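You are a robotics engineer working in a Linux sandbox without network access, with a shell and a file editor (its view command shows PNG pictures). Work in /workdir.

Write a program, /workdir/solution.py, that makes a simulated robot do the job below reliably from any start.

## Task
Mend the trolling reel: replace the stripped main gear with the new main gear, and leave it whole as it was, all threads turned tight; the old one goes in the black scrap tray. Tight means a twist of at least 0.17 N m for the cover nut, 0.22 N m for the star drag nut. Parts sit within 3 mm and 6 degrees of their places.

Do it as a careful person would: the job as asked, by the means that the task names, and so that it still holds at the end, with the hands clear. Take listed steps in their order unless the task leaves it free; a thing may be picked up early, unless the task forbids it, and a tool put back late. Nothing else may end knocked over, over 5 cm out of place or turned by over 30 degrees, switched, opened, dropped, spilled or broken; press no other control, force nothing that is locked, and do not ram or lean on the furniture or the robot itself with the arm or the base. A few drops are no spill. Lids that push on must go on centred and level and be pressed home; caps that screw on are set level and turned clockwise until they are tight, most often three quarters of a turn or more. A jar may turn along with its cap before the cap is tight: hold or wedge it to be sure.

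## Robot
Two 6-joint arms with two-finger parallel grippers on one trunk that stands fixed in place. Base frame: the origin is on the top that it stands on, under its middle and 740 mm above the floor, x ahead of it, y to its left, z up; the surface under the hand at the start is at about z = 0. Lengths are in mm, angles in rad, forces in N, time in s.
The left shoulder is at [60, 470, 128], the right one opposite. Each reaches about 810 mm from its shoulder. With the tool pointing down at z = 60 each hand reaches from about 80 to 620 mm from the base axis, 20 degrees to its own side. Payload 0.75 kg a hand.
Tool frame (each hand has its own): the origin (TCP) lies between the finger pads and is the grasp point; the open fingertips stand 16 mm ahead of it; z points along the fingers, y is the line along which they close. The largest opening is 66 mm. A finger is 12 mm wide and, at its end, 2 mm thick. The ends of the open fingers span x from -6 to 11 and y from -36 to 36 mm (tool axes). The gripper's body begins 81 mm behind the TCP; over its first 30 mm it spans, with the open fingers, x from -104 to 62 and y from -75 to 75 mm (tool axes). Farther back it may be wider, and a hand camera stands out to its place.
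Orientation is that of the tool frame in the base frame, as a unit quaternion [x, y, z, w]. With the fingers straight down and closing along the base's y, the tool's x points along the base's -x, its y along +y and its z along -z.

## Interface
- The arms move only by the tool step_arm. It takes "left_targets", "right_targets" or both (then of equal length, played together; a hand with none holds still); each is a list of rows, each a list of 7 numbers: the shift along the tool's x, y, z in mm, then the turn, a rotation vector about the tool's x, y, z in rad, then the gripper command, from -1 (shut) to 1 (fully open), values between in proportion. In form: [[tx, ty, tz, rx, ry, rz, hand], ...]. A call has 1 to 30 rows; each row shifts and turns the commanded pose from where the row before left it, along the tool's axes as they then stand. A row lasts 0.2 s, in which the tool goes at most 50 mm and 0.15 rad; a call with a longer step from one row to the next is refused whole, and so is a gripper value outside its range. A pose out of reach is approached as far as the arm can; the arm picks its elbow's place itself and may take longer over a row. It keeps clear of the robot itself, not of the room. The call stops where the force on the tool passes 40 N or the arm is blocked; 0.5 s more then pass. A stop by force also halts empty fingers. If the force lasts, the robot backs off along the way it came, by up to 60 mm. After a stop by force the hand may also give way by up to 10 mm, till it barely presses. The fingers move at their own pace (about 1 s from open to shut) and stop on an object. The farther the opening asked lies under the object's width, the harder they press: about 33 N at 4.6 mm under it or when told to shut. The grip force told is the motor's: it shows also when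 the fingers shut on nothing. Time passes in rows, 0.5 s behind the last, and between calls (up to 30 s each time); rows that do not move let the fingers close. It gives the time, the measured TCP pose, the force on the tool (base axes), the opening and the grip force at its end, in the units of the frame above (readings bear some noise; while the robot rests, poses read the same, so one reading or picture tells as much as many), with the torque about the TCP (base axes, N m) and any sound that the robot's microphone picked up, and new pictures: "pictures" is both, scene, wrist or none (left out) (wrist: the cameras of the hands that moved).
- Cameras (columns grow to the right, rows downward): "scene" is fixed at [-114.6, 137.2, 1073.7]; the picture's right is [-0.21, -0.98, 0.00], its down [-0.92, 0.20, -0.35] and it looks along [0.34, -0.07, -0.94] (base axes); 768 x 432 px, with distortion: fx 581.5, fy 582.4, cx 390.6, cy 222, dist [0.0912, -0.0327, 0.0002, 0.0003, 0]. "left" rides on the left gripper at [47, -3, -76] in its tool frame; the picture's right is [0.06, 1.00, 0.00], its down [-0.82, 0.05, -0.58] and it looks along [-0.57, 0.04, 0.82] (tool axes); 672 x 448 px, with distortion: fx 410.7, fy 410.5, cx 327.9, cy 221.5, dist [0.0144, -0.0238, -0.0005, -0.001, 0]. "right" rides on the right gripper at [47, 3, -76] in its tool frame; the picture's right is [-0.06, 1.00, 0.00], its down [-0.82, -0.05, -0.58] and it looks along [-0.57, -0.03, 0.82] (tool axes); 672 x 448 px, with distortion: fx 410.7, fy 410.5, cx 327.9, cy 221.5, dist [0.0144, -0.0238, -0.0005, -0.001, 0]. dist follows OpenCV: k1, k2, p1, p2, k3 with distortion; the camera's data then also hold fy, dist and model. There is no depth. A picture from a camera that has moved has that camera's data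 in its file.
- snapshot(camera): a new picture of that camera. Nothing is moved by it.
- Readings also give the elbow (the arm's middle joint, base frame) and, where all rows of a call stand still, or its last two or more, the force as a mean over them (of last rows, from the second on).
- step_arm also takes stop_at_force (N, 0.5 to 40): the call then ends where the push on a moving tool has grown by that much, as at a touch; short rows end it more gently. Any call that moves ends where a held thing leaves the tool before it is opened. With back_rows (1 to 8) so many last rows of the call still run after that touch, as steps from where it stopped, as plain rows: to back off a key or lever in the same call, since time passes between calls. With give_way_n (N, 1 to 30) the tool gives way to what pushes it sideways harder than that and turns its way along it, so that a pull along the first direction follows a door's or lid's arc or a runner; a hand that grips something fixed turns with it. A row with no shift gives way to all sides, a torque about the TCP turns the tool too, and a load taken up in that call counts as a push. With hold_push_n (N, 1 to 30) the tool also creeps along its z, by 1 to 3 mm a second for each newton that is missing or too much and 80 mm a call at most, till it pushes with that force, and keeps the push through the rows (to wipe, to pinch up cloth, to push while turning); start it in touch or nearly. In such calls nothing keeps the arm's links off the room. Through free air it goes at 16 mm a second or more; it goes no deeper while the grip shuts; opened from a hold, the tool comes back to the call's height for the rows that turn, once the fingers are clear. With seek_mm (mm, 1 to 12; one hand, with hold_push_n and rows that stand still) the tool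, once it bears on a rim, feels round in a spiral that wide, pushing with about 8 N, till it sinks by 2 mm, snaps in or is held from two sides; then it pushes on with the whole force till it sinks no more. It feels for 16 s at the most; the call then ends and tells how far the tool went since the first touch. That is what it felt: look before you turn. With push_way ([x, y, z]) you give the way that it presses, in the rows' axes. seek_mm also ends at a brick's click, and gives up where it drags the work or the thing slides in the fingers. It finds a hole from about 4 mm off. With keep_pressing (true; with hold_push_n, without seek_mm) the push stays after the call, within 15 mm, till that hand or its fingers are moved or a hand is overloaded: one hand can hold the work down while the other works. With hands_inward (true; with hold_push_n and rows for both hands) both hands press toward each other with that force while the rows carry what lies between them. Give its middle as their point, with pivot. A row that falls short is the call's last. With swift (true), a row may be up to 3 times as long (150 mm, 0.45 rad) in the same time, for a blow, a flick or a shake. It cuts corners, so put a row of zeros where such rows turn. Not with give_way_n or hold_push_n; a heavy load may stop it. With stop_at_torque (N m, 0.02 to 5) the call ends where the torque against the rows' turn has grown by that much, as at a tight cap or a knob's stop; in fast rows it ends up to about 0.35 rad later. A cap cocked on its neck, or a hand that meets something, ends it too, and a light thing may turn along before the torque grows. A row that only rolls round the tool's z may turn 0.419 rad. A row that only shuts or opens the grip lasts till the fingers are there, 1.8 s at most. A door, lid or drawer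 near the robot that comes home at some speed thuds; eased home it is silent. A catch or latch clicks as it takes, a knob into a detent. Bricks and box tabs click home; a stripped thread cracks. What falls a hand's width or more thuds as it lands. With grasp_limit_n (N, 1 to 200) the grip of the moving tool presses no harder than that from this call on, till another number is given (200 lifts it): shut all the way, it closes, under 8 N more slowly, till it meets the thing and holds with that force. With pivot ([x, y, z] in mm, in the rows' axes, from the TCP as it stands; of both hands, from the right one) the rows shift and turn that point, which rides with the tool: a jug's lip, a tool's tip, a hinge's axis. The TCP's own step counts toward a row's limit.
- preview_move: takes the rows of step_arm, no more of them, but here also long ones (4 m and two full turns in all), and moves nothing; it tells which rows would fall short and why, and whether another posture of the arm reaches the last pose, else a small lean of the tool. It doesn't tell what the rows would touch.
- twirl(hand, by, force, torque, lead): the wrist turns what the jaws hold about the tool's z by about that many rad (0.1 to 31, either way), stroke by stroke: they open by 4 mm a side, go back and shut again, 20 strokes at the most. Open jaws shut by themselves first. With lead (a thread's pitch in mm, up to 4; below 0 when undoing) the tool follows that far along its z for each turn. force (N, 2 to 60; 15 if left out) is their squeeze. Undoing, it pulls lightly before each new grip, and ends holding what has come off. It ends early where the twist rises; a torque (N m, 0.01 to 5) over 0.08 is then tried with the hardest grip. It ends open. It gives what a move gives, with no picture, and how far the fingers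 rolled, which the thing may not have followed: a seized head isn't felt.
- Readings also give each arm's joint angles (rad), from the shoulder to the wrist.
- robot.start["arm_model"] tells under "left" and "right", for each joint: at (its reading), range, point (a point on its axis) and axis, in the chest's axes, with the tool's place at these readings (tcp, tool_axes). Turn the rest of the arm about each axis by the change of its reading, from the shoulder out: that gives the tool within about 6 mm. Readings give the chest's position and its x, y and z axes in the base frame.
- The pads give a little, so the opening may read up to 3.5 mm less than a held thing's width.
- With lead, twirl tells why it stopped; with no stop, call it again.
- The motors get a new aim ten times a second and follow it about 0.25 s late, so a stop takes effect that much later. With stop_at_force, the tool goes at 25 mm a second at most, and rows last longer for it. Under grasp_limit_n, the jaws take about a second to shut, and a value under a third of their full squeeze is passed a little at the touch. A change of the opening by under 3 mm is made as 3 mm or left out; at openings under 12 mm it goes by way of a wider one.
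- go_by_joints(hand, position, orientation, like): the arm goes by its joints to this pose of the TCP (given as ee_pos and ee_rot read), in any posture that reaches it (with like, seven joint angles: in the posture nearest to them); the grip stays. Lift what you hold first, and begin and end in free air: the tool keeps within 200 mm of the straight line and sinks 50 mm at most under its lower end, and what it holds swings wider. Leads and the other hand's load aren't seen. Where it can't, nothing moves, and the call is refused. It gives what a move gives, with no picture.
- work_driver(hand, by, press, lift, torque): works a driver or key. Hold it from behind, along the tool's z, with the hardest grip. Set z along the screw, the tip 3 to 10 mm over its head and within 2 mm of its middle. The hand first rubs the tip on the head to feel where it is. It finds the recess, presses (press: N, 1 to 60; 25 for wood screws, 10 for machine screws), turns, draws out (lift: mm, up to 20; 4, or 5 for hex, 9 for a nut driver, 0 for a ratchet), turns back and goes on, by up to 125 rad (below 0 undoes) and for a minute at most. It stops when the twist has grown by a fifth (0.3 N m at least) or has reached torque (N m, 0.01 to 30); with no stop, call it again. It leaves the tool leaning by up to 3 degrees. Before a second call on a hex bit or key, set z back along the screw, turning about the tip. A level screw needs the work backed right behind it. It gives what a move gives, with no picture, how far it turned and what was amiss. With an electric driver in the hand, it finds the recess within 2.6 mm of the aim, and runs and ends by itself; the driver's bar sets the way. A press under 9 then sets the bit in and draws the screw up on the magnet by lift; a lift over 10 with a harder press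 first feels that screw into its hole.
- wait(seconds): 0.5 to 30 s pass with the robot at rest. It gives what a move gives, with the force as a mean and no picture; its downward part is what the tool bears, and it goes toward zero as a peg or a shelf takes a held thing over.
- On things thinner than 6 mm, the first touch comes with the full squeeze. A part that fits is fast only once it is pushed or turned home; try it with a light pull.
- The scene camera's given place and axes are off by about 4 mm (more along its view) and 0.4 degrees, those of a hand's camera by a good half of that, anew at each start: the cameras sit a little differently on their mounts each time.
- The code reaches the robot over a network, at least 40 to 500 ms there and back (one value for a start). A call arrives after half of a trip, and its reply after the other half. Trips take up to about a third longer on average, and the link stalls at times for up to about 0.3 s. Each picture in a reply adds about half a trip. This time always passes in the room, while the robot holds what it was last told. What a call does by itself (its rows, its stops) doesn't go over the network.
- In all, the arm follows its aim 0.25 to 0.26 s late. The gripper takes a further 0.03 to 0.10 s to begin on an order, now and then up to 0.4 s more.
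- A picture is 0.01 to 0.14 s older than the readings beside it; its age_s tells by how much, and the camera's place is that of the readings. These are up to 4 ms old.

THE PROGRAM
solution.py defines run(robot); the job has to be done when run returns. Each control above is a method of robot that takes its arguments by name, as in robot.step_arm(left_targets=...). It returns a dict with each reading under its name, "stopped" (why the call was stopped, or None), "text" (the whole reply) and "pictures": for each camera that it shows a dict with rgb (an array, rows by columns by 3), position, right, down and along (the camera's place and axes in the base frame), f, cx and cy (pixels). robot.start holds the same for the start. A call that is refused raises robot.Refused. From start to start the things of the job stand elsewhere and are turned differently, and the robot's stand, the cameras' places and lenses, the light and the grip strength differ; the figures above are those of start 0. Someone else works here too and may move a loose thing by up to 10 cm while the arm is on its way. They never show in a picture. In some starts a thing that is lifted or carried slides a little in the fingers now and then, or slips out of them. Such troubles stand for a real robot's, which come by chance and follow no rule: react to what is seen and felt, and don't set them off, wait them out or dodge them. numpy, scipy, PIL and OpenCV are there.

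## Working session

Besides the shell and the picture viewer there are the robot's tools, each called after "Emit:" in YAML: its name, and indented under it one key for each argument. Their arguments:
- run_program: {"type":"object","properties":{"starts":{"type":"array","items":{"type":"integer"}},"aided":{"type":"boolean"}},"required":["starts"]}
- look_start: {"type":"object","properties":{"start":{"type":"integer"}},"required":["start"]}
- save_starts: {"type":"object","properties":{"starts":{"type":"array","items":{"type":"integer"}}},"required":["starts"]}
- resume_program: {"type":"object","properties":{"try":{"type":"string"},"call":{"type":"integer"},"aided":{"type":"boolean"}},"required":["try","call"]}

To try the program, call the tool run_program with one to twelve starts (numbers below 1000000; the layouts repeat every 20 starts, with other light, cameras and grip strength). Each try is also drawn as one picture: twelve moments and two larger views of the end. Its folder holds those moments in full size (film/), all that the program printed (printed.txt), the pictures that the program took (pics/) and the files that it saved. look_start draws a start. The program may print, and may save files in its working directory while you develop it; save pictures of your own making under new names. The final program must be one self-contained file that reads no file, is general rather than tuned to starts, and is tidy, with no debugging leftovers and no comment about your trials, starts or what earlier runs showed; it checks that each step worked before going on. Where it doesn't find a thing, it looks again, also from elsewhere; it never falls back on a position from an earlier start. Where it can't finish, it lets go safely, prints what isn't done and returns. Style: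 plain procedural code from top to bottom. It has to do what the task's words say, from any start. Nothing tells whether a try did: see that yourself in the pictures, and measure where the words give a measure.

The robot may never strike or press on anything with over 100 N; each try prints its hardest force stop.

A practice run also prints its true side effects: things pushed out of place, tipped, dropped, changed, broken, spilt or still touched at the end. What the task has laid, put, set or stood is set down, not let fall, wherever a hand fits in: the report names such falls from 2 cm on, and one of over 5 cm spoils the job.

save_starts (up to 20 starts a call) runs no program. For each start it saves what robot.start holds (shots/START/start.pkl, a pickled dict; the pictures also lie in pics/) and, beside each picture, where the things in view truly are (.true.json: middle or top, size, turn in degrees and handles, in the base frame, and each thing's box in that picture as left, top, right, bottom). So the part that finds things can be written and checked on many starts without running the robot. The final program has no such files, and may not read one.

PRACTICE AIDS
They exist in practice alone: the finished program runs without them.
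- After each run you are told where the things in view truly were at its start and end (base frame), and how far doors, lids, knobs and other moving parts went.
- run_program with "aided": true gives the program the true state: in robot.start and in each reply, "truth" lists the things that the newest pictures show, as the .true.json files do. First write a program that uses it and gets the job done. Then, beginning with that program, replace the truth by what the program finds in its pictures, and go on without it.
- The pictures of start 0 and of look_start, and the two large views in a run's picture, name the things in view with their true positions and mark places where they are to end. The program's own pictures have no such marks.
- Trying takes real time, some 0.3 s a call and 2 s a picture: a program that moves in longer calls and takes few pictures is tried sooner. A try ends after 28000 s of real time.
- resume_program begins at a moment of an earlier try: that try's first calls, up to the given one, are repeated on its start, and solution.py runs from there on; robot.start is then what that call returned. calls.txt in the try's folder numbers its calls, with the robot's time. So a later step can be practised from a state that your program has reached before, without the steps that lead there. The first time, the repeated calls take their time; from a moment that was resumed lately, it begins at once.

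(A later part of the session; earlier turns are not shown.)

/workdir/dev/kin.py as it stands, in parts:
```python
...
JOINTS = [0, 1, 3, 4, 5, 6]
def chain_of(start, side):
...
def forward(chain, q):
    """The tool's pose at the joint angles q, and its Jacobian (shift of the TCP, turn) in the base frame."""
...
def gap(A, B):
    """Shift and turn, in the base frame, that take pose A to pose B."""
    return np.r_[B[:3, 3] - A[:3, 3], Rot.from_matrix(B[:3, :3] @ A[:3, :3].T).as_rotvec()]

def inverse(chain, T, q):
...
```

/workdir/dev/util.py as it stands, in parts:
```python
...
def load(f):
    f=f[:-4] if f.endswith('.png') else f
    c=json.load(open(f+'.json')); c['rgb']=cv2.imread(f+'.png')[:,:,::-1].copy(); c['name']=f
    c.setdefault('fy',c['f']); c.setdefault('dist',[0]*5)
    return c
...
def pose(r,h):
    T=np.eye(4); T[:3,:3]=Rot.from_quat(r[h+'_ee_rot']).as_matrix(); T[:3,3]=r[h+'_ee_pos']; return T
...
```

```bash
cd /workdir; ls; ls dev; ls runs; wc -l dev/*.py; cat dev/geo.py
```

```text
dev
pics
runs
shots
solution.py
start0
v
bundle.py
e1.py
e2.py
e3.py
e4.py
geo.py
hand.py
handeye.pkl
kin.py
lib0.py
m1.py
mont.py
poses0.pkl
poses1.pkl
poses2.pkl
t1.py
t2.py
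t3.py
t4.py
t5.py
t6.py
t7.py
t8.py
t8b.py
t9.py
util.py
002_start0
003_start0
004_start0
004_start14
004_start5
004_start9
005_start0
005_start7
   45 dev/bundle.py
   16 dev/e1.py
   27 dev/e2.py
   33 dev/e3.py
   22 dev/e4.py
  192 dev/geo.py
   24 dev/hand.py
   38 dev/kin.py
   21 dev/lib0.py
   19 dev/m1.py
   17 dev/mont.py
   11 dev/t1.py
   18 dev/t2.py
   20 dev/t3.py
   34 dev/t4.py
   22 dev/t5.py
   19 dev/t6.py
   18 dev/t7.py
   25 dev/t8.py
   25 dev/t8b.py
   17 dev/t9.py
   36 dev/util.py
  699 total
import numpy as np, cv2
from scipy.spatial import ConvexHull
from scipy.spatial.transform import Rotation as Rot


def frame(p=(0, 0, 0), yaw=0.0):
    T = np.eye(4)
    T[:2, :2] = [[np.cos(yaw), -np.sin(yaw)], [np.sin(yaw), np.cos(yaw)]]
    T[:3, 3] = p
    return T


def twist(v):
    T = np.eye(4)
    T[:3, :3] = Rot.from_rotvec(v[3:]).as_matrix()
    T[:3, 3] = v[:3]
    return T


def untwist(T):
    return np.r_[T[:3, 3], Rot.from_matrix(T[:3, :3]).as_rotvec()]


inv = np.linalg.inv


def apply(T, p):
    return np.asarray(p, float) @ T[:3, :3].T + T[:3, 3]


def ring(r, z, x=0.0, y=0.0, n=48):
    a = np.arange(n) * 2 * np.pi / n
    return np.c_[x + r * np.cos(a), y + r * np.sin(a), np.full(n, float(z))]


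def solid(points, spacing=1.5, seen=True):
    points = np.asarray(points, float)
    hull = ConvexHull(points)
    eq = hull.equations
    rows = []
    for f, corners in enumerate(hull.simplices):
        for k, g in enumerate(hull.neighbors[f]):
            if seen and g > f and eq[f, :3] @ eq[g, :3] < 0.99999:
                a, b = points[np.delete(corners, k)]
                length = np.linalg.norm(b - a)
                n = max(1, round(length / spacing))
                for s in (np.arange(n) + 0.5) / n:
                    rows.append(np.r_[a + s * (b - a), (b - a) / n, eq[f, :3], eq[g, :3], eq[f, :3] @ eq[g, :3] < 0.8])
    middle = (points.max(0) + points.min(0)) / 2
    return dict(points=points[hull.vertices], planes=np.unique(eq.round(6), axis=0), edges=np.reshape(rows, (-1, 13)),
                middle=middle, radius=np.linalg.norm(points - middle, axis=1).max())


def lathe(profile, x=0.0, y=0.0, **options):
    return solid(np.vstack([ring(r, z, x, y) for r, z in profile]), **options)


def prism(outline, z0, z1, **options):
    return solid([(x, y, z) for x, y in outline for z in (z0, z1)], **options)


def box(x0, x1, y0, y1, z0, z1, **options):
    return prism([(x0, y0), (x1, y0), (x1, y1), (x0, y1)], z0, z1, **options)


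def mark(r, z, x=0.0, y=0.0):
    p = ring(r, z, x, y, 32)
    step = (np.roll(p, -1, 0) - np.roll(p, 1, 0)) / 2
    return dict(points=p, planes=None, edges=np.c_[p, step, np.tile([0, 0, 1, 0, 0, 1, 1], (32, 1))])


def project(cam, p):
    z = np.maximum(p[:, 2], 1.0)
    x, y = p[:, 0] / z, p[:, 1] / z
    k1, k2, p1, p2, k3 = cam['dist']
    r2 = np.minimum(x * x + y * y, 1.3)
    s = 1 + r2 * (k1 + r2 * (k2 + r2 * k3))
    return np.c_[cam['f'] * (x * s + 2 * p1 * x * y + p2 * (r2 + 2 * x * x)) + cam['cx'],
                 cam['fy'] * (y * s + p1 * (r2 + 2 * y * y) + 2 * p2 * x * y) + cam['cy']]


def rays(cam, uv):
    K = np.array([[cam['f'], 0, cam['cx']], [0, cam['fy'], cam['cy']], [0, 0, 1]])
    xy = cv2.undistortPoints(np.reshape(uv, (-1, 1, 2)).astype(float), K, np.asarray(cam['dist'], float))[:, 0]
    return np.c_[xy, np.ones(len(xy))]


def camera_pose(pic):
    T = np.eye(4)
    T[:3, :3] = Rot.from_matrix(np.c_[pic['right'], pic['down'], pic['along']]).as_matrix()
    T[:3, 3] = pic['position']
    return T


def depth_along(items, d, shrink=0.0):
    """items: (solids, pose in the camera's frame). Least multiple of each ray d at which it meets a solid."""
    best = np.full(len(d), np.inf)
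    for solids, T in items:
        eye, way = inv(T)[:3, 3], d @ T[:3, :3]
        unit = way / np.linalg.norm(way, axis=1, keepdims=True)
        for s in solids:
            if s['planes'] is None:
                continue
            off = s['middle'] - eye
            near = np.flatnonzero(off @ off - np.maximum(unit @ off, 0) ** 2 < s['radius'] ** 2)
            gap = -(s['planes'][:, :3] @ eye + s['planes'][:, 3]) - shrink
            rate = way[near] @ s['planes'][:, :3].T
            t = gap / np.where(np.abs(rate) < 1e-9, 1e-9, rate)
            enter = np.where(rate < -1e-9, t, 0).max(1, initial=0)
            leave = np.where(rate >= -1e-9, t, np.inf).min(1, initial=np.inf)
            best[near] = np.minimum(best[near], np.where(enter < leave, enter, np.inf))
    return best


def visible_edges(cam, solids, T, others=(), margin=3):
    """Points and steps (own frame) of the edges of solids at T that the camera sees."""
    e = np.vstack([s['edges'] for s in solids])
    view = inv(T)[:3, 3] - e[:, :3]
    a, b = (view * e[:, 6:9]).sum(1) > 0, (view * e[:, 9:12]).sum(1) > 0
    e = e[(a != b) | (a & (e[:, 12] > 0))]
    p = apply(T, e[:, :3])
    uv = project(cam, p)
    H, W = cam['rgb'].shape[:2]
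    keep = (p[:, 2] > 20) & (uv > margin).all(1) & (uv < (W - 1 - margin, H - 1 - margin)).all(1)
    e, p = e[keep], p[keep]
    keep = depth_along([(solids, T), *others], p, 0.12) > 1
    return e[keep, :3], e[keep, 3:6]


def edge_image(cam):
    if 'edge' not in cam:
        cam['edge'] = cv2.GaussianBlur(np.log(cam['rgb'].astype(np.float32) + 25), (0, 0), 0.7)
    return cam['edge']


def edge_peaks(cam, uv, normal, reach):
    """Offsets along each normal at which the picture has an edge running the same way, and their strengths (0 to 1)."""
    s = np.arange(-reach - 2, reach + 3, dtype=np.float32)
    along = normal[:, ::-1] * (1, -1)
    grid = (uv[:, None, None] + s[None, None, :, None] * normal[:, None, None]
            + np.array([-1.5, 0, 1.5])[None, :, None, None] * along[:, None, None]).astype(np.float32)
    values = cv2.remap(edge_image(cam), grid.reshape(len(uv), -1, 2), None, cv2.INTER_LINEAR,
                       borderMode=cv2.BORDER_REPLICATE).reshape(len(uv), 3, len(s), 3)
    line = values.mean(1)
    g = np.linalg.norm(line[:, 2:] - line[:, :-2], axis=2) / 2
    cross = np.linalg.norm(values[:, 2, 2:-2] - values[:, 0, 2:-2], axis=2) / 3
    a, b, c = g[:, :-2], g[:, 1:-1], g[:, 2:]
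    offset = s[2:-2] + np.clip(0.5 * (a - c) / np.minimum(a - 2 * b + c, -1e-6), -0.5, 0.5)
    strength = ((b >= a) & (b > c)) * b ** 4 / (b ** 4 + 0.035 ** 4) * (0.5 + 0.5 * np.minimum(b / 0.2, 1)) / (1 + (cross / (0.45 * b + 1e-6)) ** 4)
    return offset, strength


def image_normals(cam, p, step):
    uv = project(cam, p)
    t = project(cam, p + step) - uv
    length = np.linalg.norm(t, axis=1) + 1e-9
    return uv, t[:, ::-1] * (-1, 1) / length[:, None], np.minimum(length / 5, 1)


def edge_misses(cam, p, step, sigma):
    """For edge points p (camera frame): normals, the way to the picture's edge in px, and weights."""
    uv, normal, share = image_normals(cam, p, step)
    offset, strength = edge_peaks(cam, uv, normal, int(2.5 * sigma) + 2)
    w = strength * np.exp(-0.5 * (offset / sigma) ** 2)
    total = w.sum(1) + 1e-9
    return uv, normal, (w * offset).sum(1) / total, share * total / (total + 0.15), share


def pixel_jacobian(cam, p, normal):
    """Change of the picture's position along the normal for a shift of p (camera frame)."""
    n = normal * (cam['f'], cam['fy']) / p[:, 2:]
    return np.c_[n, -(n * p[:, :2]).sum(1) / p[:, 2]]


def fit_pose(cam, solids, T, sigmas, spread, others=(), prior=None):
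    """Pose of solids in the camera's frame, from T on. spread: how far it may be off (own axes, mm and rad)."""
    prior = T if prior is None else prior
    stiff = np.diag(1 / np.square(spread))
    H = stiff
    for k, sigma in enumerate(sigmas):
        if k % 3 == 0:
            own, step = visible_edges(cam, solids, T, others)
            if len(own) < 5:
                return T, 0.0, H
        p = apply(T, own)
        _, normal, miss, w, share = edge_misses(cam, p, step @ T[:3, :3].T, sigma)
        g = pixel_jacobian(cam, p, normal) @ T[:3, :3]
        J = np.c_[g, np.cross(own, g)]
        Jw = J.T * (w / max(1.5, sigma) ** 2)
        H = Jw @ J + stiff
        T = T @ twist(np.linalg.solve(H, Jw @ miss - stiff @ untwist(inv(prior) @ T)))
    return T, w.sum() / share.sum(), H
```

```bash
cd /workdir; cat dev/kin.py dev/hand.py dev/m1.py dev/lib0.py dev/util.py dev/mont.py
```

```text
import numpy as np
from geo import *
JOINTS = [0, 1, 3, 4, 5, 6]

def chain_of(start, side):
    m = start['arm_model'][side]
    chest = np.eye(4)
    chest[:3, :3], chest[:3, 3] = np.transpose(start['chest axes']), start['chest position']
    tool = np.eye(4)
    tool[:3, :3], tool[:3, 3] = Rot.from_matrix(np.transpose(m['tool_axes'])).as_matrix(), m['tcp']
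    axes = np.array(m['axis'])[JOINTS] @ chest[:3, :3].T
    return dict(at=np.array(m['at'])[JOINTS], range=np.array(m['range'])[JOINTS], tool=chest @ tool,
                points=apply(chest, np.array(m['point'])[JOINTS]), axes=axes / np.linalg.norm(axes, axis=1, keepdims=True))

def forward(chain, q):
    """The tool's pose at the joint angles q, and its Jacobian (shift of the TCP, turn) in the base frame."""
    T, points, axes = np.eye(4), [], []
    for point, axis, R in zip(chain['points'], chain['axes'], Rot.from_rotvec(chain['axes'] * (q - chain['at'])[:, None]).as_matrix()):
        points.append(apply(T, point))
        axes.append(T[:3, :3] @ axis)
        step = np.eye(4)
        step[:3, :3], step[:3, 3] = R, point - R @ point
        T = T @ step
    T = T @ chain['tool']
    return T, np.c_[np.cross(axes, T[:3, 3] - np.array(points)), axes].T

def gap(A, B):
    """Shift and turn, in the base frame, that take pose A to pose B."""
    return np.r_[B[:3, 3] - A[:3, 3], Rot.from_matrix(B[:3, :3] @ A[:3, :3].T).as_rotvec()]

def inverse(chain, T, q):
    for _ in range(40):
        now, J = forward(chain, q)
        step = np.linalg.lstsq(J, gap(now, T), rcond=None)[0]
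        q = q + step * min(1, 0.4 / (np.abs(step).max() + 1e-12))
        if np.abs(step).max() < 1e-6:
            break
    return q
from geo import *

def finger(s):
    tip = [(x, s * y, 16.0) for x in (-1.7, 8.3) for y in (-0.1, 1.47)]
    edge = solid(tip + [(14.4, s * 2.75, -12.35), (-12.05, s * 2.75, -12.35), (13.8, s * 14.1, -12.35), (-10.0, s * 14.1, -12.35)], 1.0)
    e = edge['edges']
    edge['edges'] = e[(e[:, 2] > -11) & ~((e[:, 0] > 7) & (e[:, 2] < 15) & (np.abs(e[:, 4]) < 0.2 * np.abs(e[:, 5])))]
    blade = solid([(x, s * y, 16.6) for x in (-2.4, 9.0) for y in (-0.6, 2.2)]
                  + [(30, s * 6, -55), (-28, s * 6, -55), (24, s * 34, -55), (-24, s * 34, -55)], seen=False)
    root = solid([(x, s * y, z) for x, z in ((31, -52), (36, -59), (36, -72), (10, -72), (10, -52)) for y in (4, 27)], seen=False)
    return [edge], [blade, root]

FINGERS = {s: finger(s) for s in (1, -1)}

def finger_items(T, width):
    return [(FINGERS[s][1], T @ frame((0, s * width / 2, 0))) for s in (1, -1)]

def fingertips(width):
    out = []
    for s in (1, -1):
        piece = dict(FINGERS[s][0][0], planes=None)
        piece['edges'] = piece['edges'] + np.r_[0, s * width / 2, np.zeros(11)]
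        out.append(piece)
    return out
from geo import *
def egg(r1,r2,z): return np.vstack([ring(r1,z,-10,n=64),ring(r2,z,30,n=64)])
def turned(pts,a): return apply(frame(yaw=a),pts)
def model(P):
    M={}
    c=P['bc']
    M['block']=[solid([(sx*(100-a),sy*(75-a),z) for sx in(1,-1) for sy in (1,-1) for a,z in((0,0),(0,P['bh']-c),(c*.3,P['bh']-c*.3),(c,P['bh']))],spacing=3)]
    M['bracket']=[box(P['kx0'],P['kx1'],-P['ky'],P['ky'],P['bh'],P['kz'],spacing=3)]
    M['frame']=[solid(np.vstack([egg(P['r1'],P['r2'],P['pz']),egg(P['r1'],P['r2'],92)]),spacing=2), lathe([(P['lr'],P['bh']),(P['lr'],P['lz'])],-10), lathe([(P['sr'],P['lz']),(P['sr'],P['pz'])],-10,seen=False)]
    M['cover']=[solid(np.vstack([egg(P['r1'],P['r2'],92),egg(P['r1'],P['r2'],P['cz'])]),spacing=2), lathe([(P['br'],P['cz']),(P['br'],P['bz'])],30)]
    M['sleeve']=[lathe([(9,142),(9,158)],30)]
    M['nut']=[lathe([(P['nr0'],130),(P['nr0'],P['nz'])],-10),lathe([(12,P['nz']),(12,155)],-10)]
    M['cap']=[lathe([(P['cr'],180),(P['cr'],P['cz1']),(P['cr2'],P['cz2']),(2,198)],30)]
    knob=[(P['k0'],180),(P['k1'],P['kz1']),(P['k1'],P['kz2']),(P['k2'],P['kz3'])]
    M['crank']=[lathe(knob,30+s*P['kx']) for s in(1,-1)]+[solid(np.vstack([ring(r,z,30+x) for z in(P['az0'],P['az1']) for r,x in((P['ar'],0),(P['ae'],P['ax']),(P['ae'],-P['ax']))]))]
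    arm=[(x,s*y,z) for x,y in((0,P['s0']),(P['s1x'],P['s1']),(P['s2x'],P['s2'])) for s in(1,-1) for z in (P['sz0'],P['sz1'])]
    M['star']=[solid(turned(arm,k*np.pi/3)+(30,0,0)) for k in range(6)]
    return M
P=dict(bc=1.5,bh=20,kx0=-90,kx1=-70,ky=25,kz=80,r1=52,r2=36,pz=86,lr=52,lz=26,sr=42,cz=130,br=19,bz=142,nr0=7,nz=143,cr=9.5,cz1=195,cr2=7.5,cz2=197,k0=7,k1=9,kz1=184,kz2=201,k2=6.5,kz3=205,kx=47,az0=170,az1=180,ar=11,ae=8,ax=47,s0=5.5,s1x=26.5,s1=3,s2x=28,s2=1.8,sz0=158,sz1=169)
import numpy as np, cv2, time, os, pickle
from scipy.spatial.transform import Rotation as Rot
np.set_printoptions(precision=2, suppress=True, linewidth=160)

def pose(r, h):
    T = np.eye(4); T[:3,:3] = Rot.from_quat(r[h+'_ee_rot']).as_matrix(); T[:3,3] = r[h+'_ee_pos']; return T
def down(p, yaw=0.0, pitch=0.0):
    T = np.eye(4)
    T[:3,:3] = Rot.from_euler('z', yaw, degrees=True).as_matrix() @ Rot.from_euler('y', pitch, degrees=True).as_matrix() @ np.diag([-1.,1,-1]); T[:3,3] = p; return T
def rows_between(A, B, g, step=30., rstep=0.12, n=None):
    rv = Rot.from_matrix(A[:3,:3].T @ B[:3,:3]).as_rotvec(); d = B[:3,3]-A[:3,3]
    if n is None: n = max(1, int(np.ceil(np.linalg.norm(d)/step)), int(np.ceil(np.linalg.norm(rv)/rstep)))
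    rows=[]; R = A[:3,:3]
    for i in range(n):
        rows.append([float(v) for v in (*(R.T@d/n), *(rv/n), g)]); R = R @ Rot.from_rotvec(rv/n).as_matrix()
    return rows
def show(tag, r, h, C=None):
    T = pose(r,h)
    s = f"{tag} t={r['clock']} pos={T[:3,3]} F={r[h+'_wrist_force']} M={r[h+'_wrist_torque']} w={r[h+'_grip_width']} gf={r[h+'_finger_force']} stop={r['stopped']}"
    if C is not None: s += f" err={T[:3,3]-C[:3,3]} rerr={np.degrees(Rot.from_matrix(T[:3,:3]@C[:3,:3].T).as_rotvec())}"
    print(s)
import json,cv2,numpy as np,glob,pickle
from geo import *
np.set_printoptions(precision=2, suppress=True, linewidth=170)
def load(f):
    f=f[:-4] if f.endswith('.png') else f
    c=json.load(open(f+'.json')); c['rgb']=cv2.imread(f+'.png')[:,:,::-1].copy(); c['name']=f
    c.setdefault('fy',c['f']); c.setdefault('dist',[0]*5)
    return c
def overlay(cam,items,scale=2,rot=True,others=(),crop=None,gamma=1.0):
    im=cam['rgb'][:,:,::-1]
    if gamma!=1: im=(255*(im/255.)**gamma).astype(np.uint8)
    im=cv2.resize(im,None,fx=scale,fy=scale,interpolation=cv2.INTER_CUBIC)
    cols=[(0,255,255),(255,0,255),(255,255,0),(0,128,255),(0,255,0),(255,255,255)]
    for i,(s,T) in enumerate(items):
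        p,_=visible_edges(cam,s,T,list(items[:i])+list(items[i+1:])+list(others))
        for u in project(cam,apply(T,p)):
            x,y=np.round((u+.5)*scale-.5).astype(int)
            if scale>=3: cv2.circle(im,(x,y),1,cols[i%6],-1)
            else: im[y,x]=cols[i%6]
    if crop is not None:
        x0,y0,x1,y1=[int(c*scale) for c in crop]; im=im[max(y0,0):y1,max(x0,0):x1]
    return cv2.rotate(im,cv2.ROTATE_180) if rot else im
def pose(r,h):
    T=np.eye(4); T[:3,:3]=Rot.from_quat(r[h+'_ee_rot']).as_matrix(); T[:3,3]=r[h+'_ee_pos']; return T
def calib_run(d):
    log=pickle.load(open(d+'/log.pkl','rb'))
    files=sorted(f for f in glob.glob(d+'/pics/*.png') if not f.split('/')[-1].startswith('000'))
    skip={1,37,39,41,43,45,47,49,51,53,55,56}
    idx=[i for i in range(1,len(log)) if i not in {1}|set(range(38,56,2))|{56}]
    assert len(idx)==len(files),(len(idx),len(files))
    out=[]
    for i,f in zip(idx,files):
        c=load(f); c['r']=log[i]; c['side']=log[i]['h']; c['tool']=pose(log[i],c['side']); c['w']=log[i][c['side']+'_grip_width']
        c['q']=np.array(log[i][c['side']+'_joint angles'])[[0,1,3,4,5,6]]
        out.append(c)
    return log,out
import sys,cv2,numpy as np
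def mont(files,out,cols=2,rot=False,scale=1.0):
    ims=[]
    for f in files:
        i=cv2.imread(f) if isinstance(f,str) else f
        if rot: i=cv2.rotate(i,cv2.ROTATE_180)
        i=cv2.resize(i,None,fx=scale,fy=scale,interpolation=cv2.INTER_AREA if scale<1 else cv2.INTER_CUBIC)
        if isinstance(f,str): cv2.putText(i,f.split('/')[-1][:-4],(4,14),0,0.5,(0,255,255),1)
        ims.append(i)
    H=max(i.shape[0] for i in ims);W=max(i.shape[1] for i in ims)
    ims=[cv2.copyMakeBorder(i,0,H-i.shape[0],0,W-i.shape[1],0) for i in ims]
    while len(ims)%cols: ims.append(np.zeros_like(ims[0]))
    cv2.imwrite(out,np.vstack([np.hstack(ims[k:k+cols]) for k in range(0,len(ims),cols)]))
if __name__=='__main__':
    import argparse
    p=argparse.ArgumentParser();p.add_argument('files',nargs='+');p.add_argument('-o',default='v/a.png');p.add_argument('-c',type=int,default=2);p.add_argument('-r',action='store_true');p.add_argument('-s',type=float,default=1)
    a=p.parse_args();mont(a.files,a.o,a.c,a.r,a.s)
```

View /workdir/start0/pics/000_scene.png

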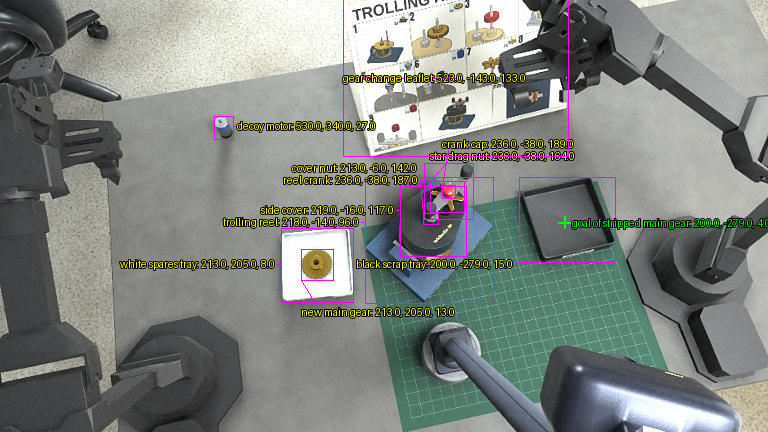

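```bash
cd /workdir; ls runs/004_start0/pics | grep png | tr '\n' ' '; ls runs/002_start0/pics runs/003_start0/pics | grep png | tr '\n' ' '; cat dev/e3.py; cat dev/t8.py; cat shots/0/pics/000_scene.true.json | head -c 2500
```

```text
000_left.png 000_right.png 000_scene.png 002_right.png 003_right.png 005_right.png 006_right.png 007_right.png 009_right.png 010_right.png 012_right.png 013_right.png 014_right.png 016_right.png 017_right.png 019_right.png 020_right.png 021_right.png 023_right.png 024_right.png 025_right.png 027_right.png 028_right.png 029_right.png 031_right.png 032_right.png 033_right.png 035_right.png 036_right.png 037_right.png 039_right.png 040_right.png 041_right.png 043_right.png 044_right.png 046_right.png 047_right.png 048_right.png 050_right.png 053_right.png 055_right.png 058_right.png 060_right.png 063_right.png 065_right.png 068_right.png 070_right.png 073_right.png 075_left.png 077_left.png 078_left.png 079_left.png 080_left.png 082_left.png 083_left.png 084_left.png 000_left.png 000_right.png 000_scene.png 001_right.png 001_scene.png 002_right.png 003_right.png 004_right.png 004_scene.png 005_right.png 006_right.png 007_right.png 007_scene.png 008_right.png 009_right.png 010_right.png 010_scene.png 000_left.png 000_right.png 000_scene.png def run(robot):
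    r = robot.start
    tr = {t['name']:t for t in r['truth'] if 'centre' in t}
    c = np.array(tr['crank cap']['centre'])*[1,1,0]; ry=tr['crank cap']['yaw']
    C = {h:pose(r,h) for h in ('left','right')}
    log=[{k:v for k,v in r.items() if k!='pictures'}]
    def go(h,B,g=1,pic='wrist'):
        rows = rows_between(C[h],B,g,step=40,rstep=0.14)+[[0,0,0,0,0,0,g]]*2
        for k in range(0,len(rows),30):
            r = robot.step_arm(**{h+'_targets':rows[k:k+30]}, pictures=pic if k+30>=len(rows) else 'none')
        C[h]=B
        if 'out of reach' in r['text']: print('reach',len(log)); C[h]=pose(r,h)
        d={k:v for k,v in r.items() if k not in('pictures',)}; d['cmd']=B; d['h']=h; d['n']=len(log); log.append(d)
        show(len(log),r,h,B)
    go('left',down((300,400,300),0),pic='none')
    h='right'
    go(h,down(c+(0,-100,300),70))
    for yaw in (70,110,150,190,130,70,30,-10,-50,-10,50):
        f=np.array([np.cos(np.radians(yaw)),np.sin(np.radians(yaw)),0])
        go(h,down(c+(0,-15,250)-20*f,yaw))
    for dp,yaw,pitch in [((0,-100,250),90,0),((0,-120,200),90,0),((0,-130,160),90,-15),((0,-130,120),90,-35),((0,-150,250),70,0),((-120,-120,250),45,0),((-120,-120,170),45,-20),((-120,-120,270),45,0),((80,-130,270),120,0),((80,-130,200),120,-10),((0,-130,280),90,0)]:
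        go(h,down(c+dp,yaw,pitch))
    for p,yaw in [((0,-250,200),90),((0,-250,120),90),((0,-250,60),90),((0,-250,60),150),((-50,-200,60),120),((-50,-300,60),120),((20,-170,60),120),((20,-170,200),120),((150,-300,200),60),((300,-450,200),0),((300,-450,80),0),((300,-450,200),90)]:
        go(h,down(p,yaw))
    go(h,down((280,-200,280),0))
    for g in (0.75,0.5,0.25,0,-0.25,-0.5,-0.75,-1,1):
        go(h,C[h],g,pic='none'); go(h,C[h],g)
    go(h,down((250,-350,280),60),pic='none')
    h='left'
    gp=np.array(tr['new main gear']['centre'])*[1,1,0]
    for p,yaw in [(gp+(0,0,250),-70),(gp+(0,0,150),-70),(gp+(0,0,60),-70),(gp+(0,0,250),-70),(c+(0,160,250),-90),(c+(0,160,250),-50),(c+(80,160,250),-110),((300,300,300),-30)]:
        go(h,down(p,yaw))
    pickle.dump(log,open('log.pkl','wb'))
from bundle import *
from kin import *
from scipy.optimize import least_squares
HE=pickle.load(open('handeye.pkl','rb')); P,poses=pickle.load(open('poses2.pkl','rb'))
for st in (0,5,9,14):
    log,cs=calib_run(f'../runs/004_start{st}')
    t=[t for t in log[0]['truth'] if t['name']=='trolling reel'][0]; R0=np.r_[t['centre'][:2],np.radians(t['yaw'])]
    ch=chain_of(log[0],'right'); X,Xi=HE[st,'right']
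    idx=[i for i in range(23)]
    read=[camera_pose(cs[i])@inv(X) for i in idx]
    qs=[inverse(ch,T,cs[i]['q']) for i,T in zip(idx,read)]
    obs=[inv(poses[st,i])@Xi for i in idx]
    Js=[forward(ch,q)[1] for q in qs]
    def res(x,mode):
        R=frame((R0[0]+x[0],R0[1]+x[1],0),R0[2]+x[2]); out=[]
        for q,o,J in zip(qs,obs,Js):
            dq=x[3:9].copy()
            if mode>1: dq+=x[15:21]*(-J[2])/400
            T=forward(ch,q+dq)[0]@twist(x[9:15])
            if mode>2: T=twist(x[21:27])@T
            out.append(gap(T,R@o)*[1,1,1,57.3*3,57.3*3,57.3*3])
        return np.r_[np.ravel(out),x[:2]/2,x[2]*57.3/1,x[3:9]*5,x[9:12]*.1,x[12:15]*57.3*1,x[15:21]*10,x[21:24]*.1,x[24:27]*30]
    for mode in (1,2,3):
        s=least_squares(res,np.zeros(27),args=(mode,),x_scale='jac'); r=s.fun[:6*len(idx)].reshape(-1,6)/[1,1,1,3,3,3]
        x=s.x; print(st,mode,'rms',r.std(0),'max',np.abs(r).max(0)); print('   reel',x[:2],np.degrees(x[2]).round(2),'dq',np.degrees(x[3:9]),'tool',x[9:12],np.degrees(x[12:15]),'sag',np.degrees(x[15:21]),'base',x[21:24],np.degrees(x[24:27]))
{"time_s": 0.0, "things": [{"name": "trolling reel", "centre": [218.0, -14.0, 96.0], "size": [200.0, 150.0, 191.0], "yaw": -55.0, "tilt": 0, "foot_top_z": [0.0, 191.0], "box": [365, 177, 493, 303]}, {"name": "new main gear", "centre": [213.0, 205.0, 13.0], "size": [56.0, 56.0, 18.0], "yaw": -97.0, "tilt": 0, "foot_top_z": [4.0, 22.0], "box": [301, 249, 333, 280]}, {"name": "side cover", "centre": [219.0, -16.0, 117.0], "size": [128.0, 104.0, 50.0], "yaw": -55.0, "tilt": 0, "foot_top_z": [92.0, 142.0], "box": [400, 186, 466, 256]}, {"name": "reel crank", "centre": [236.0, -38.0, 187.0], "size": [112.0, 22.0, 35.0], "yaw": -55.0, "tilt": 0, "foot_top_z": [170.0, 205.0], "box": [424, 163, 473, 219]}, {"name":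 "cover nut", "centre": [213.0, -6.0, 142.0], "size": [24.0, 24.0, 25.0], "yaw": -55.0, "tilt": 0, "foot_top_z": [130.0, 155.0], "box": [423, 213, 438, 224]}, {"name": "star drag nut", "centre": [236.0, -38.0, 164.0], "size": [56.0, 49.0, 12.0], "yaw": -55.0, "tilt": 0, "foot_top_z": [158.0, 170.0], "box": [430, 181, 464, 212]}, {"name": "crank cap", "centre": [236.0, -38.0, 189.0], "size": [19.0, 19.0, 18.0], "yaw": -55.0, "tilt": 0, "foot_top_z": [180.0, 198.0], "box": [442, 185, 455, 198]}, {"name": "black scrap tray", "top": [200.0, -279.0, 4.0], "size": [132.0, 132.0], "yaw": -89.0}, {"name": "gear change leaflet", "centre": [523.0, -143.0, 133.0], "size": [420.0, 193.0, 265.0], "yaw": -87.0, "tilt": 0, "foot_top_z": [0.0, 265.0], "box": [343, -3, 568, 156]}, {"name": "black scrap tray", "centre": [200.0, -279.0, 15.0], "size": [140.0, 140.0, 30.0], "yaw": -89.0, "tilt": 0, "foot_top_z": [0.0, 30.0], "box": [519, 177, 615, 262]}, {"name": "decoy motor", "centre": [530.0, 340.0, 27.0], "size": [26.0, 26.0, 54.0], "yaw": 102.0, "tilt": 0, "foot_top_z": [0.0, 54.0], "box": [214, 116, 233, 139]}, {"name": "white spares tray", "centre": [213.0, 205.0, 8.0], "size": [130.0, 130.0, 16.0], "yaw": -97.0, "tilt": 0, "foot_top_z": [0.0, 16.0], "box": [281, 228, 353, 302]}]}
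```

```bash
cd /workdir; P=runs/004_start0/pics; python3 dev/mont.py $P/003_right.png $P/006_right.png $P/020_right.png $P/023_right.png $P/025_right.png $P/029_right.png -r -s 0.8 -c 3; cat dev/e4.py; cat runs/004_start0/calls.txt | head -8
```

```text
def run(robot):
    r = robot.start; h='right'; ch=chain_of(r,h)
    print(robot.preview_move(right_targets=[[0,0,10,0,0,0,1]]))
    C=down((200,-50,250),80)
    r=robot.go_by_joints(hand=h,position=C[:3,3].tolist(),orientation=Rot.from_matrix(C[:3,:3]).as_quat().tolist(),like=r['right_joint angles'])
    print(r['text'])
    log=[]
    qc=inverse(ch,C,np.array(r[h+'_joint angles'])[JOINTS])
    def to(qs):
        nonlocal C,qc,r
        rows=[]
        for q in qs:
            B=forward(ch,q)[0]; rows+=rows_between(C,B,1,n=1); C=B
        r=robot.step_arm(right_targets=rows); qc=qs[-1]
        log.append((qc.copy(),np.array(r[h+'_joint angles'])[JOINTS],r[h+'_wrist_force'],r[h+'_wrist_torque'],r['clock']))
    q0=qc.copy()
    for j in range(6):
        d=np.zeros(6); d[j]=0.003
        for s,n in ((1,10),(-1,16),(1,14)):
            for i in range(n): to([qc+s*d])
        to([q0])
    pickle.dump((q0,log),open('log.pkl','wb'))
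1 1.5 s step_arm
2 4.5 s step_arm
3 6.4 s step_arm
4 8.8 s step_arm
5 11.1 s step_arm
6 13.4 s step_arm
7 16.3 s step_arm
8 19.2 s step_arm
```

View /workdir/v/a.png

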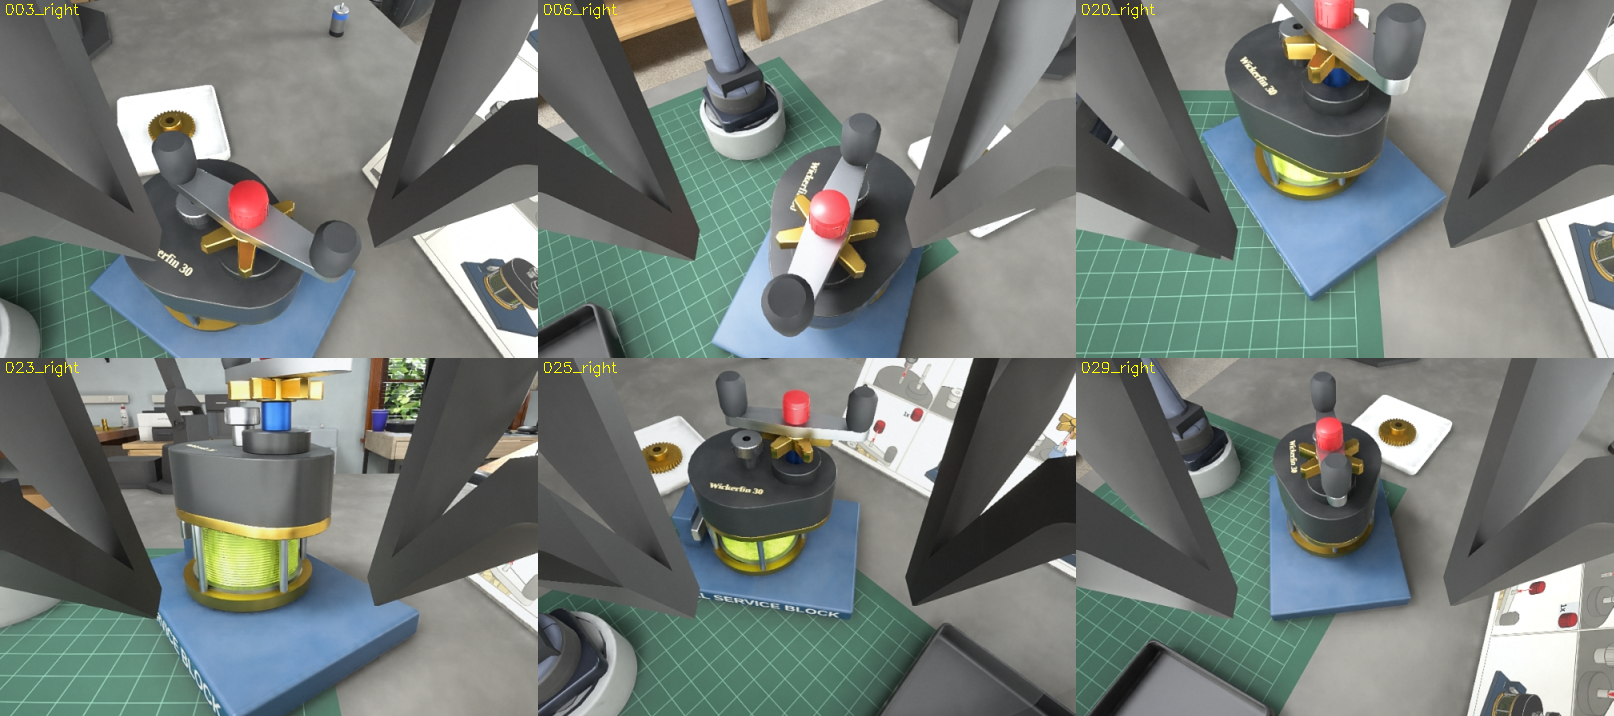

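```bash
cd /workdir/dev; cat > t10.py <<'E'
from util import *
from kin import *
rows=[]
for st in (0,5,9,14):
    log=pickle.load(open(f'../runs/004_start{st}/log.pkl','rb'))
    for side in ('right','left'):
        ch=chain_of(log[0],side); prev=None
        for d in log[1:]:
            if d['h']!=side: continue
            q=inverse(ch,pose(d,side),np.array(d[side+'_joint angles'])[JOINTS]); qc=inverse(ch,d['cmd'],q)
            if prev is not None and 'out of reach' not in d['text'] and np.abs(qc-q).max()<0.08:
                T,J=forward(ch,qc); v=np.linalg.solve(J,gap(prev,d['cmd']))
                if np.abs(v).max()>1e-3: rows.append((st,side=='left',*v,*(qc-q)*1000,*J[2],np.hypot(*(T[:2,3]-ch['points'][0][:2]))))
            prev=d['cmd']
R=np.array(rows)
for side in (0,1):
  for j in range(6):
    s=f'side {side} j{j} '
    for sg in (1,-1):
        for st in (0,5,9,14):
            m=(R[:,0]==st)&(R[:,1]==side)&(sg*R[:,2+j]>0.03)
            if m.sum(): s+=f'{R[m,8+j].mean():6.1f}±{R[m,8+j].std():3.1f}({m.sum():2d})'
        s+=' | '
    print(s)
for sg in (1,-1):
  for j in (1,2):
    m=(R[:,1]==0)&(sg*R[:,2+j]>0.03); A=np.c_[np.ones(m.sum()),R[m,14+j]/400]; x=np.linalg.lstsq(A,R[m,8+j],rcond=None)[0]; print(j,sg,x,(A@x-R[m,8+j]).std(),R[m,14+j].min(),R[m,14+j].max())
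print(ch['axes'],ch['points'],ch['range'])
E
python3 t10.py
```

```text
side 0 j0    0.7±3.8(10)  -0.6±6.7(11)  -0.2±5.4( 9)   0.0±2.8(11) |   -4.5±5.4(11)  -8.9±4.3(12)  -1.9±5.3(10)  -3.1±3.9(13) | 
side 0 j1    4.2±5.5(15)  -3.7±6.9(18)   4.2±6.4(18)   2.1±5.7(17) |  -13.4±7.2(14) -15.3±6.8(12) -12.9±9.0(14) -14.0±5.9(13) | 
side 0 j2    4.9±4.6(17)   3.3±4.1(17)   1.7±6.2(17)   3.6±3.8(17) |  -10.9±6.2(16) -15.6±5.4(16)  -8.8±10.5(17)  -7.8±4.5(15) | 
side 0 j3    9.2±4.3( 4)  19.6±5.5( 4)  10.8±3.0( 4)   7.9±3.4( 4) |    4.6±1.7( 3)   8.5±3.6( 3)   7.2±1.3( 3)   4.0±1.7( 3) | 
side 0 j4    5.7±4.0(14)   2.2±3.5(11)   6.7±5.7(15)   3.3±4.1(12) |   -2.5±5.6(13)  -3.6±4.6(11)  -2.0±5.9(15)  -1.6±3.9(11) | 
side 0 j5    0.1±5.8(16)  -2.1±4.7(16)  -1.2±4.2(16)   0.7±4.6(16) |   -7.1±4.9(15) -10.8±3.0(15)  -5.4±5.8(15)  -4.8±3.3(16) | 
side 1 j0    0.1±0.8( 2)  -0.3±3.7( 2)  -4.4±4.1( 2)  -4.8±2.8( 2) |   -6.9±0.6( 2)  -7.2±1.7( 2)  -8.4±0.3( 2)  -4.5±0.6( 2) | 
side 1 j1   -6.4±8.7( 6)  -0.8±6.0( 6)   1.2±4.5( 6)  -1.2±7.0( 6) |   -9.6±0.0( 1) -14.8±0.0( 1) -16.7±0.0( 1)  -9.4±0.0( 1) | 
side 1 j2    3.1±3.3( 3)   2.1±1.9( 3)   0.9±2.0( 3)   2.8±3.3( 3) |   -4.1±3.8( 4) -12.2±5.9( 4) -10.3±2.3( 4) -11.6±4.3( 4) | 
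side 1 j3  |  | 
side 1 j4    0.9±5.1( 4)   2.1±5.5( 4)  -0.3±0.9( 2)   1.1±2.4( 4) |   -8.4±0.9( 3)  -2.4±5.5( 3)  -5.3±1.4( 3) -10.0±2.1( 3) | 
side 1 j5    3.2±2.5( 2)  -1.0±0.6( 2)  -1.0±1.2( 2)   1.2±1.2( 2) |   -4.9±2.3( 3)  -4.1±3.2( 3)  -6.5±3.7( 3)  -7.7±4.2( 3) | 
1 1 [-1.17 -3.36] 6.974400039493445 -483.0162327542519 -227.99133690528922
2 1 [6.35 4.02] 4.903973963262423 -365.991726312107 -244.39303423110889
1 -1 [ 4.98 24.07] 5.317857638078281 -470.2218349539878 -192.17192789048295
2 -1 [-8.02  3.83] 7.710519357803039 -299.50228051014733 -246.44649833732316
[[ 0.    0.   -1.  ]
 [ 0.    1.    0.  ]
 [ 0.    1.    0.  ]
 [-0.95  0.   -0.31]
 [ 0.    1.    0.  ]
 [ 0.01 -0.    1.  ]] [[ 59.9 470.   80. ]
 [ 59.9 470.  128. ]
 [ 18.1 470.1 431. ]
 [208.2 469.6 493.2]
 [303.2 469.4 524.3]
 [301.9 469.7 419.6]] [[-3.05  3.05]
 [-1.82  1.22]
 [ 0.03  3.11]
 [-3.05  3.05]
 [-1.83  2.2 ]
 [-3.05  3.05]]
```

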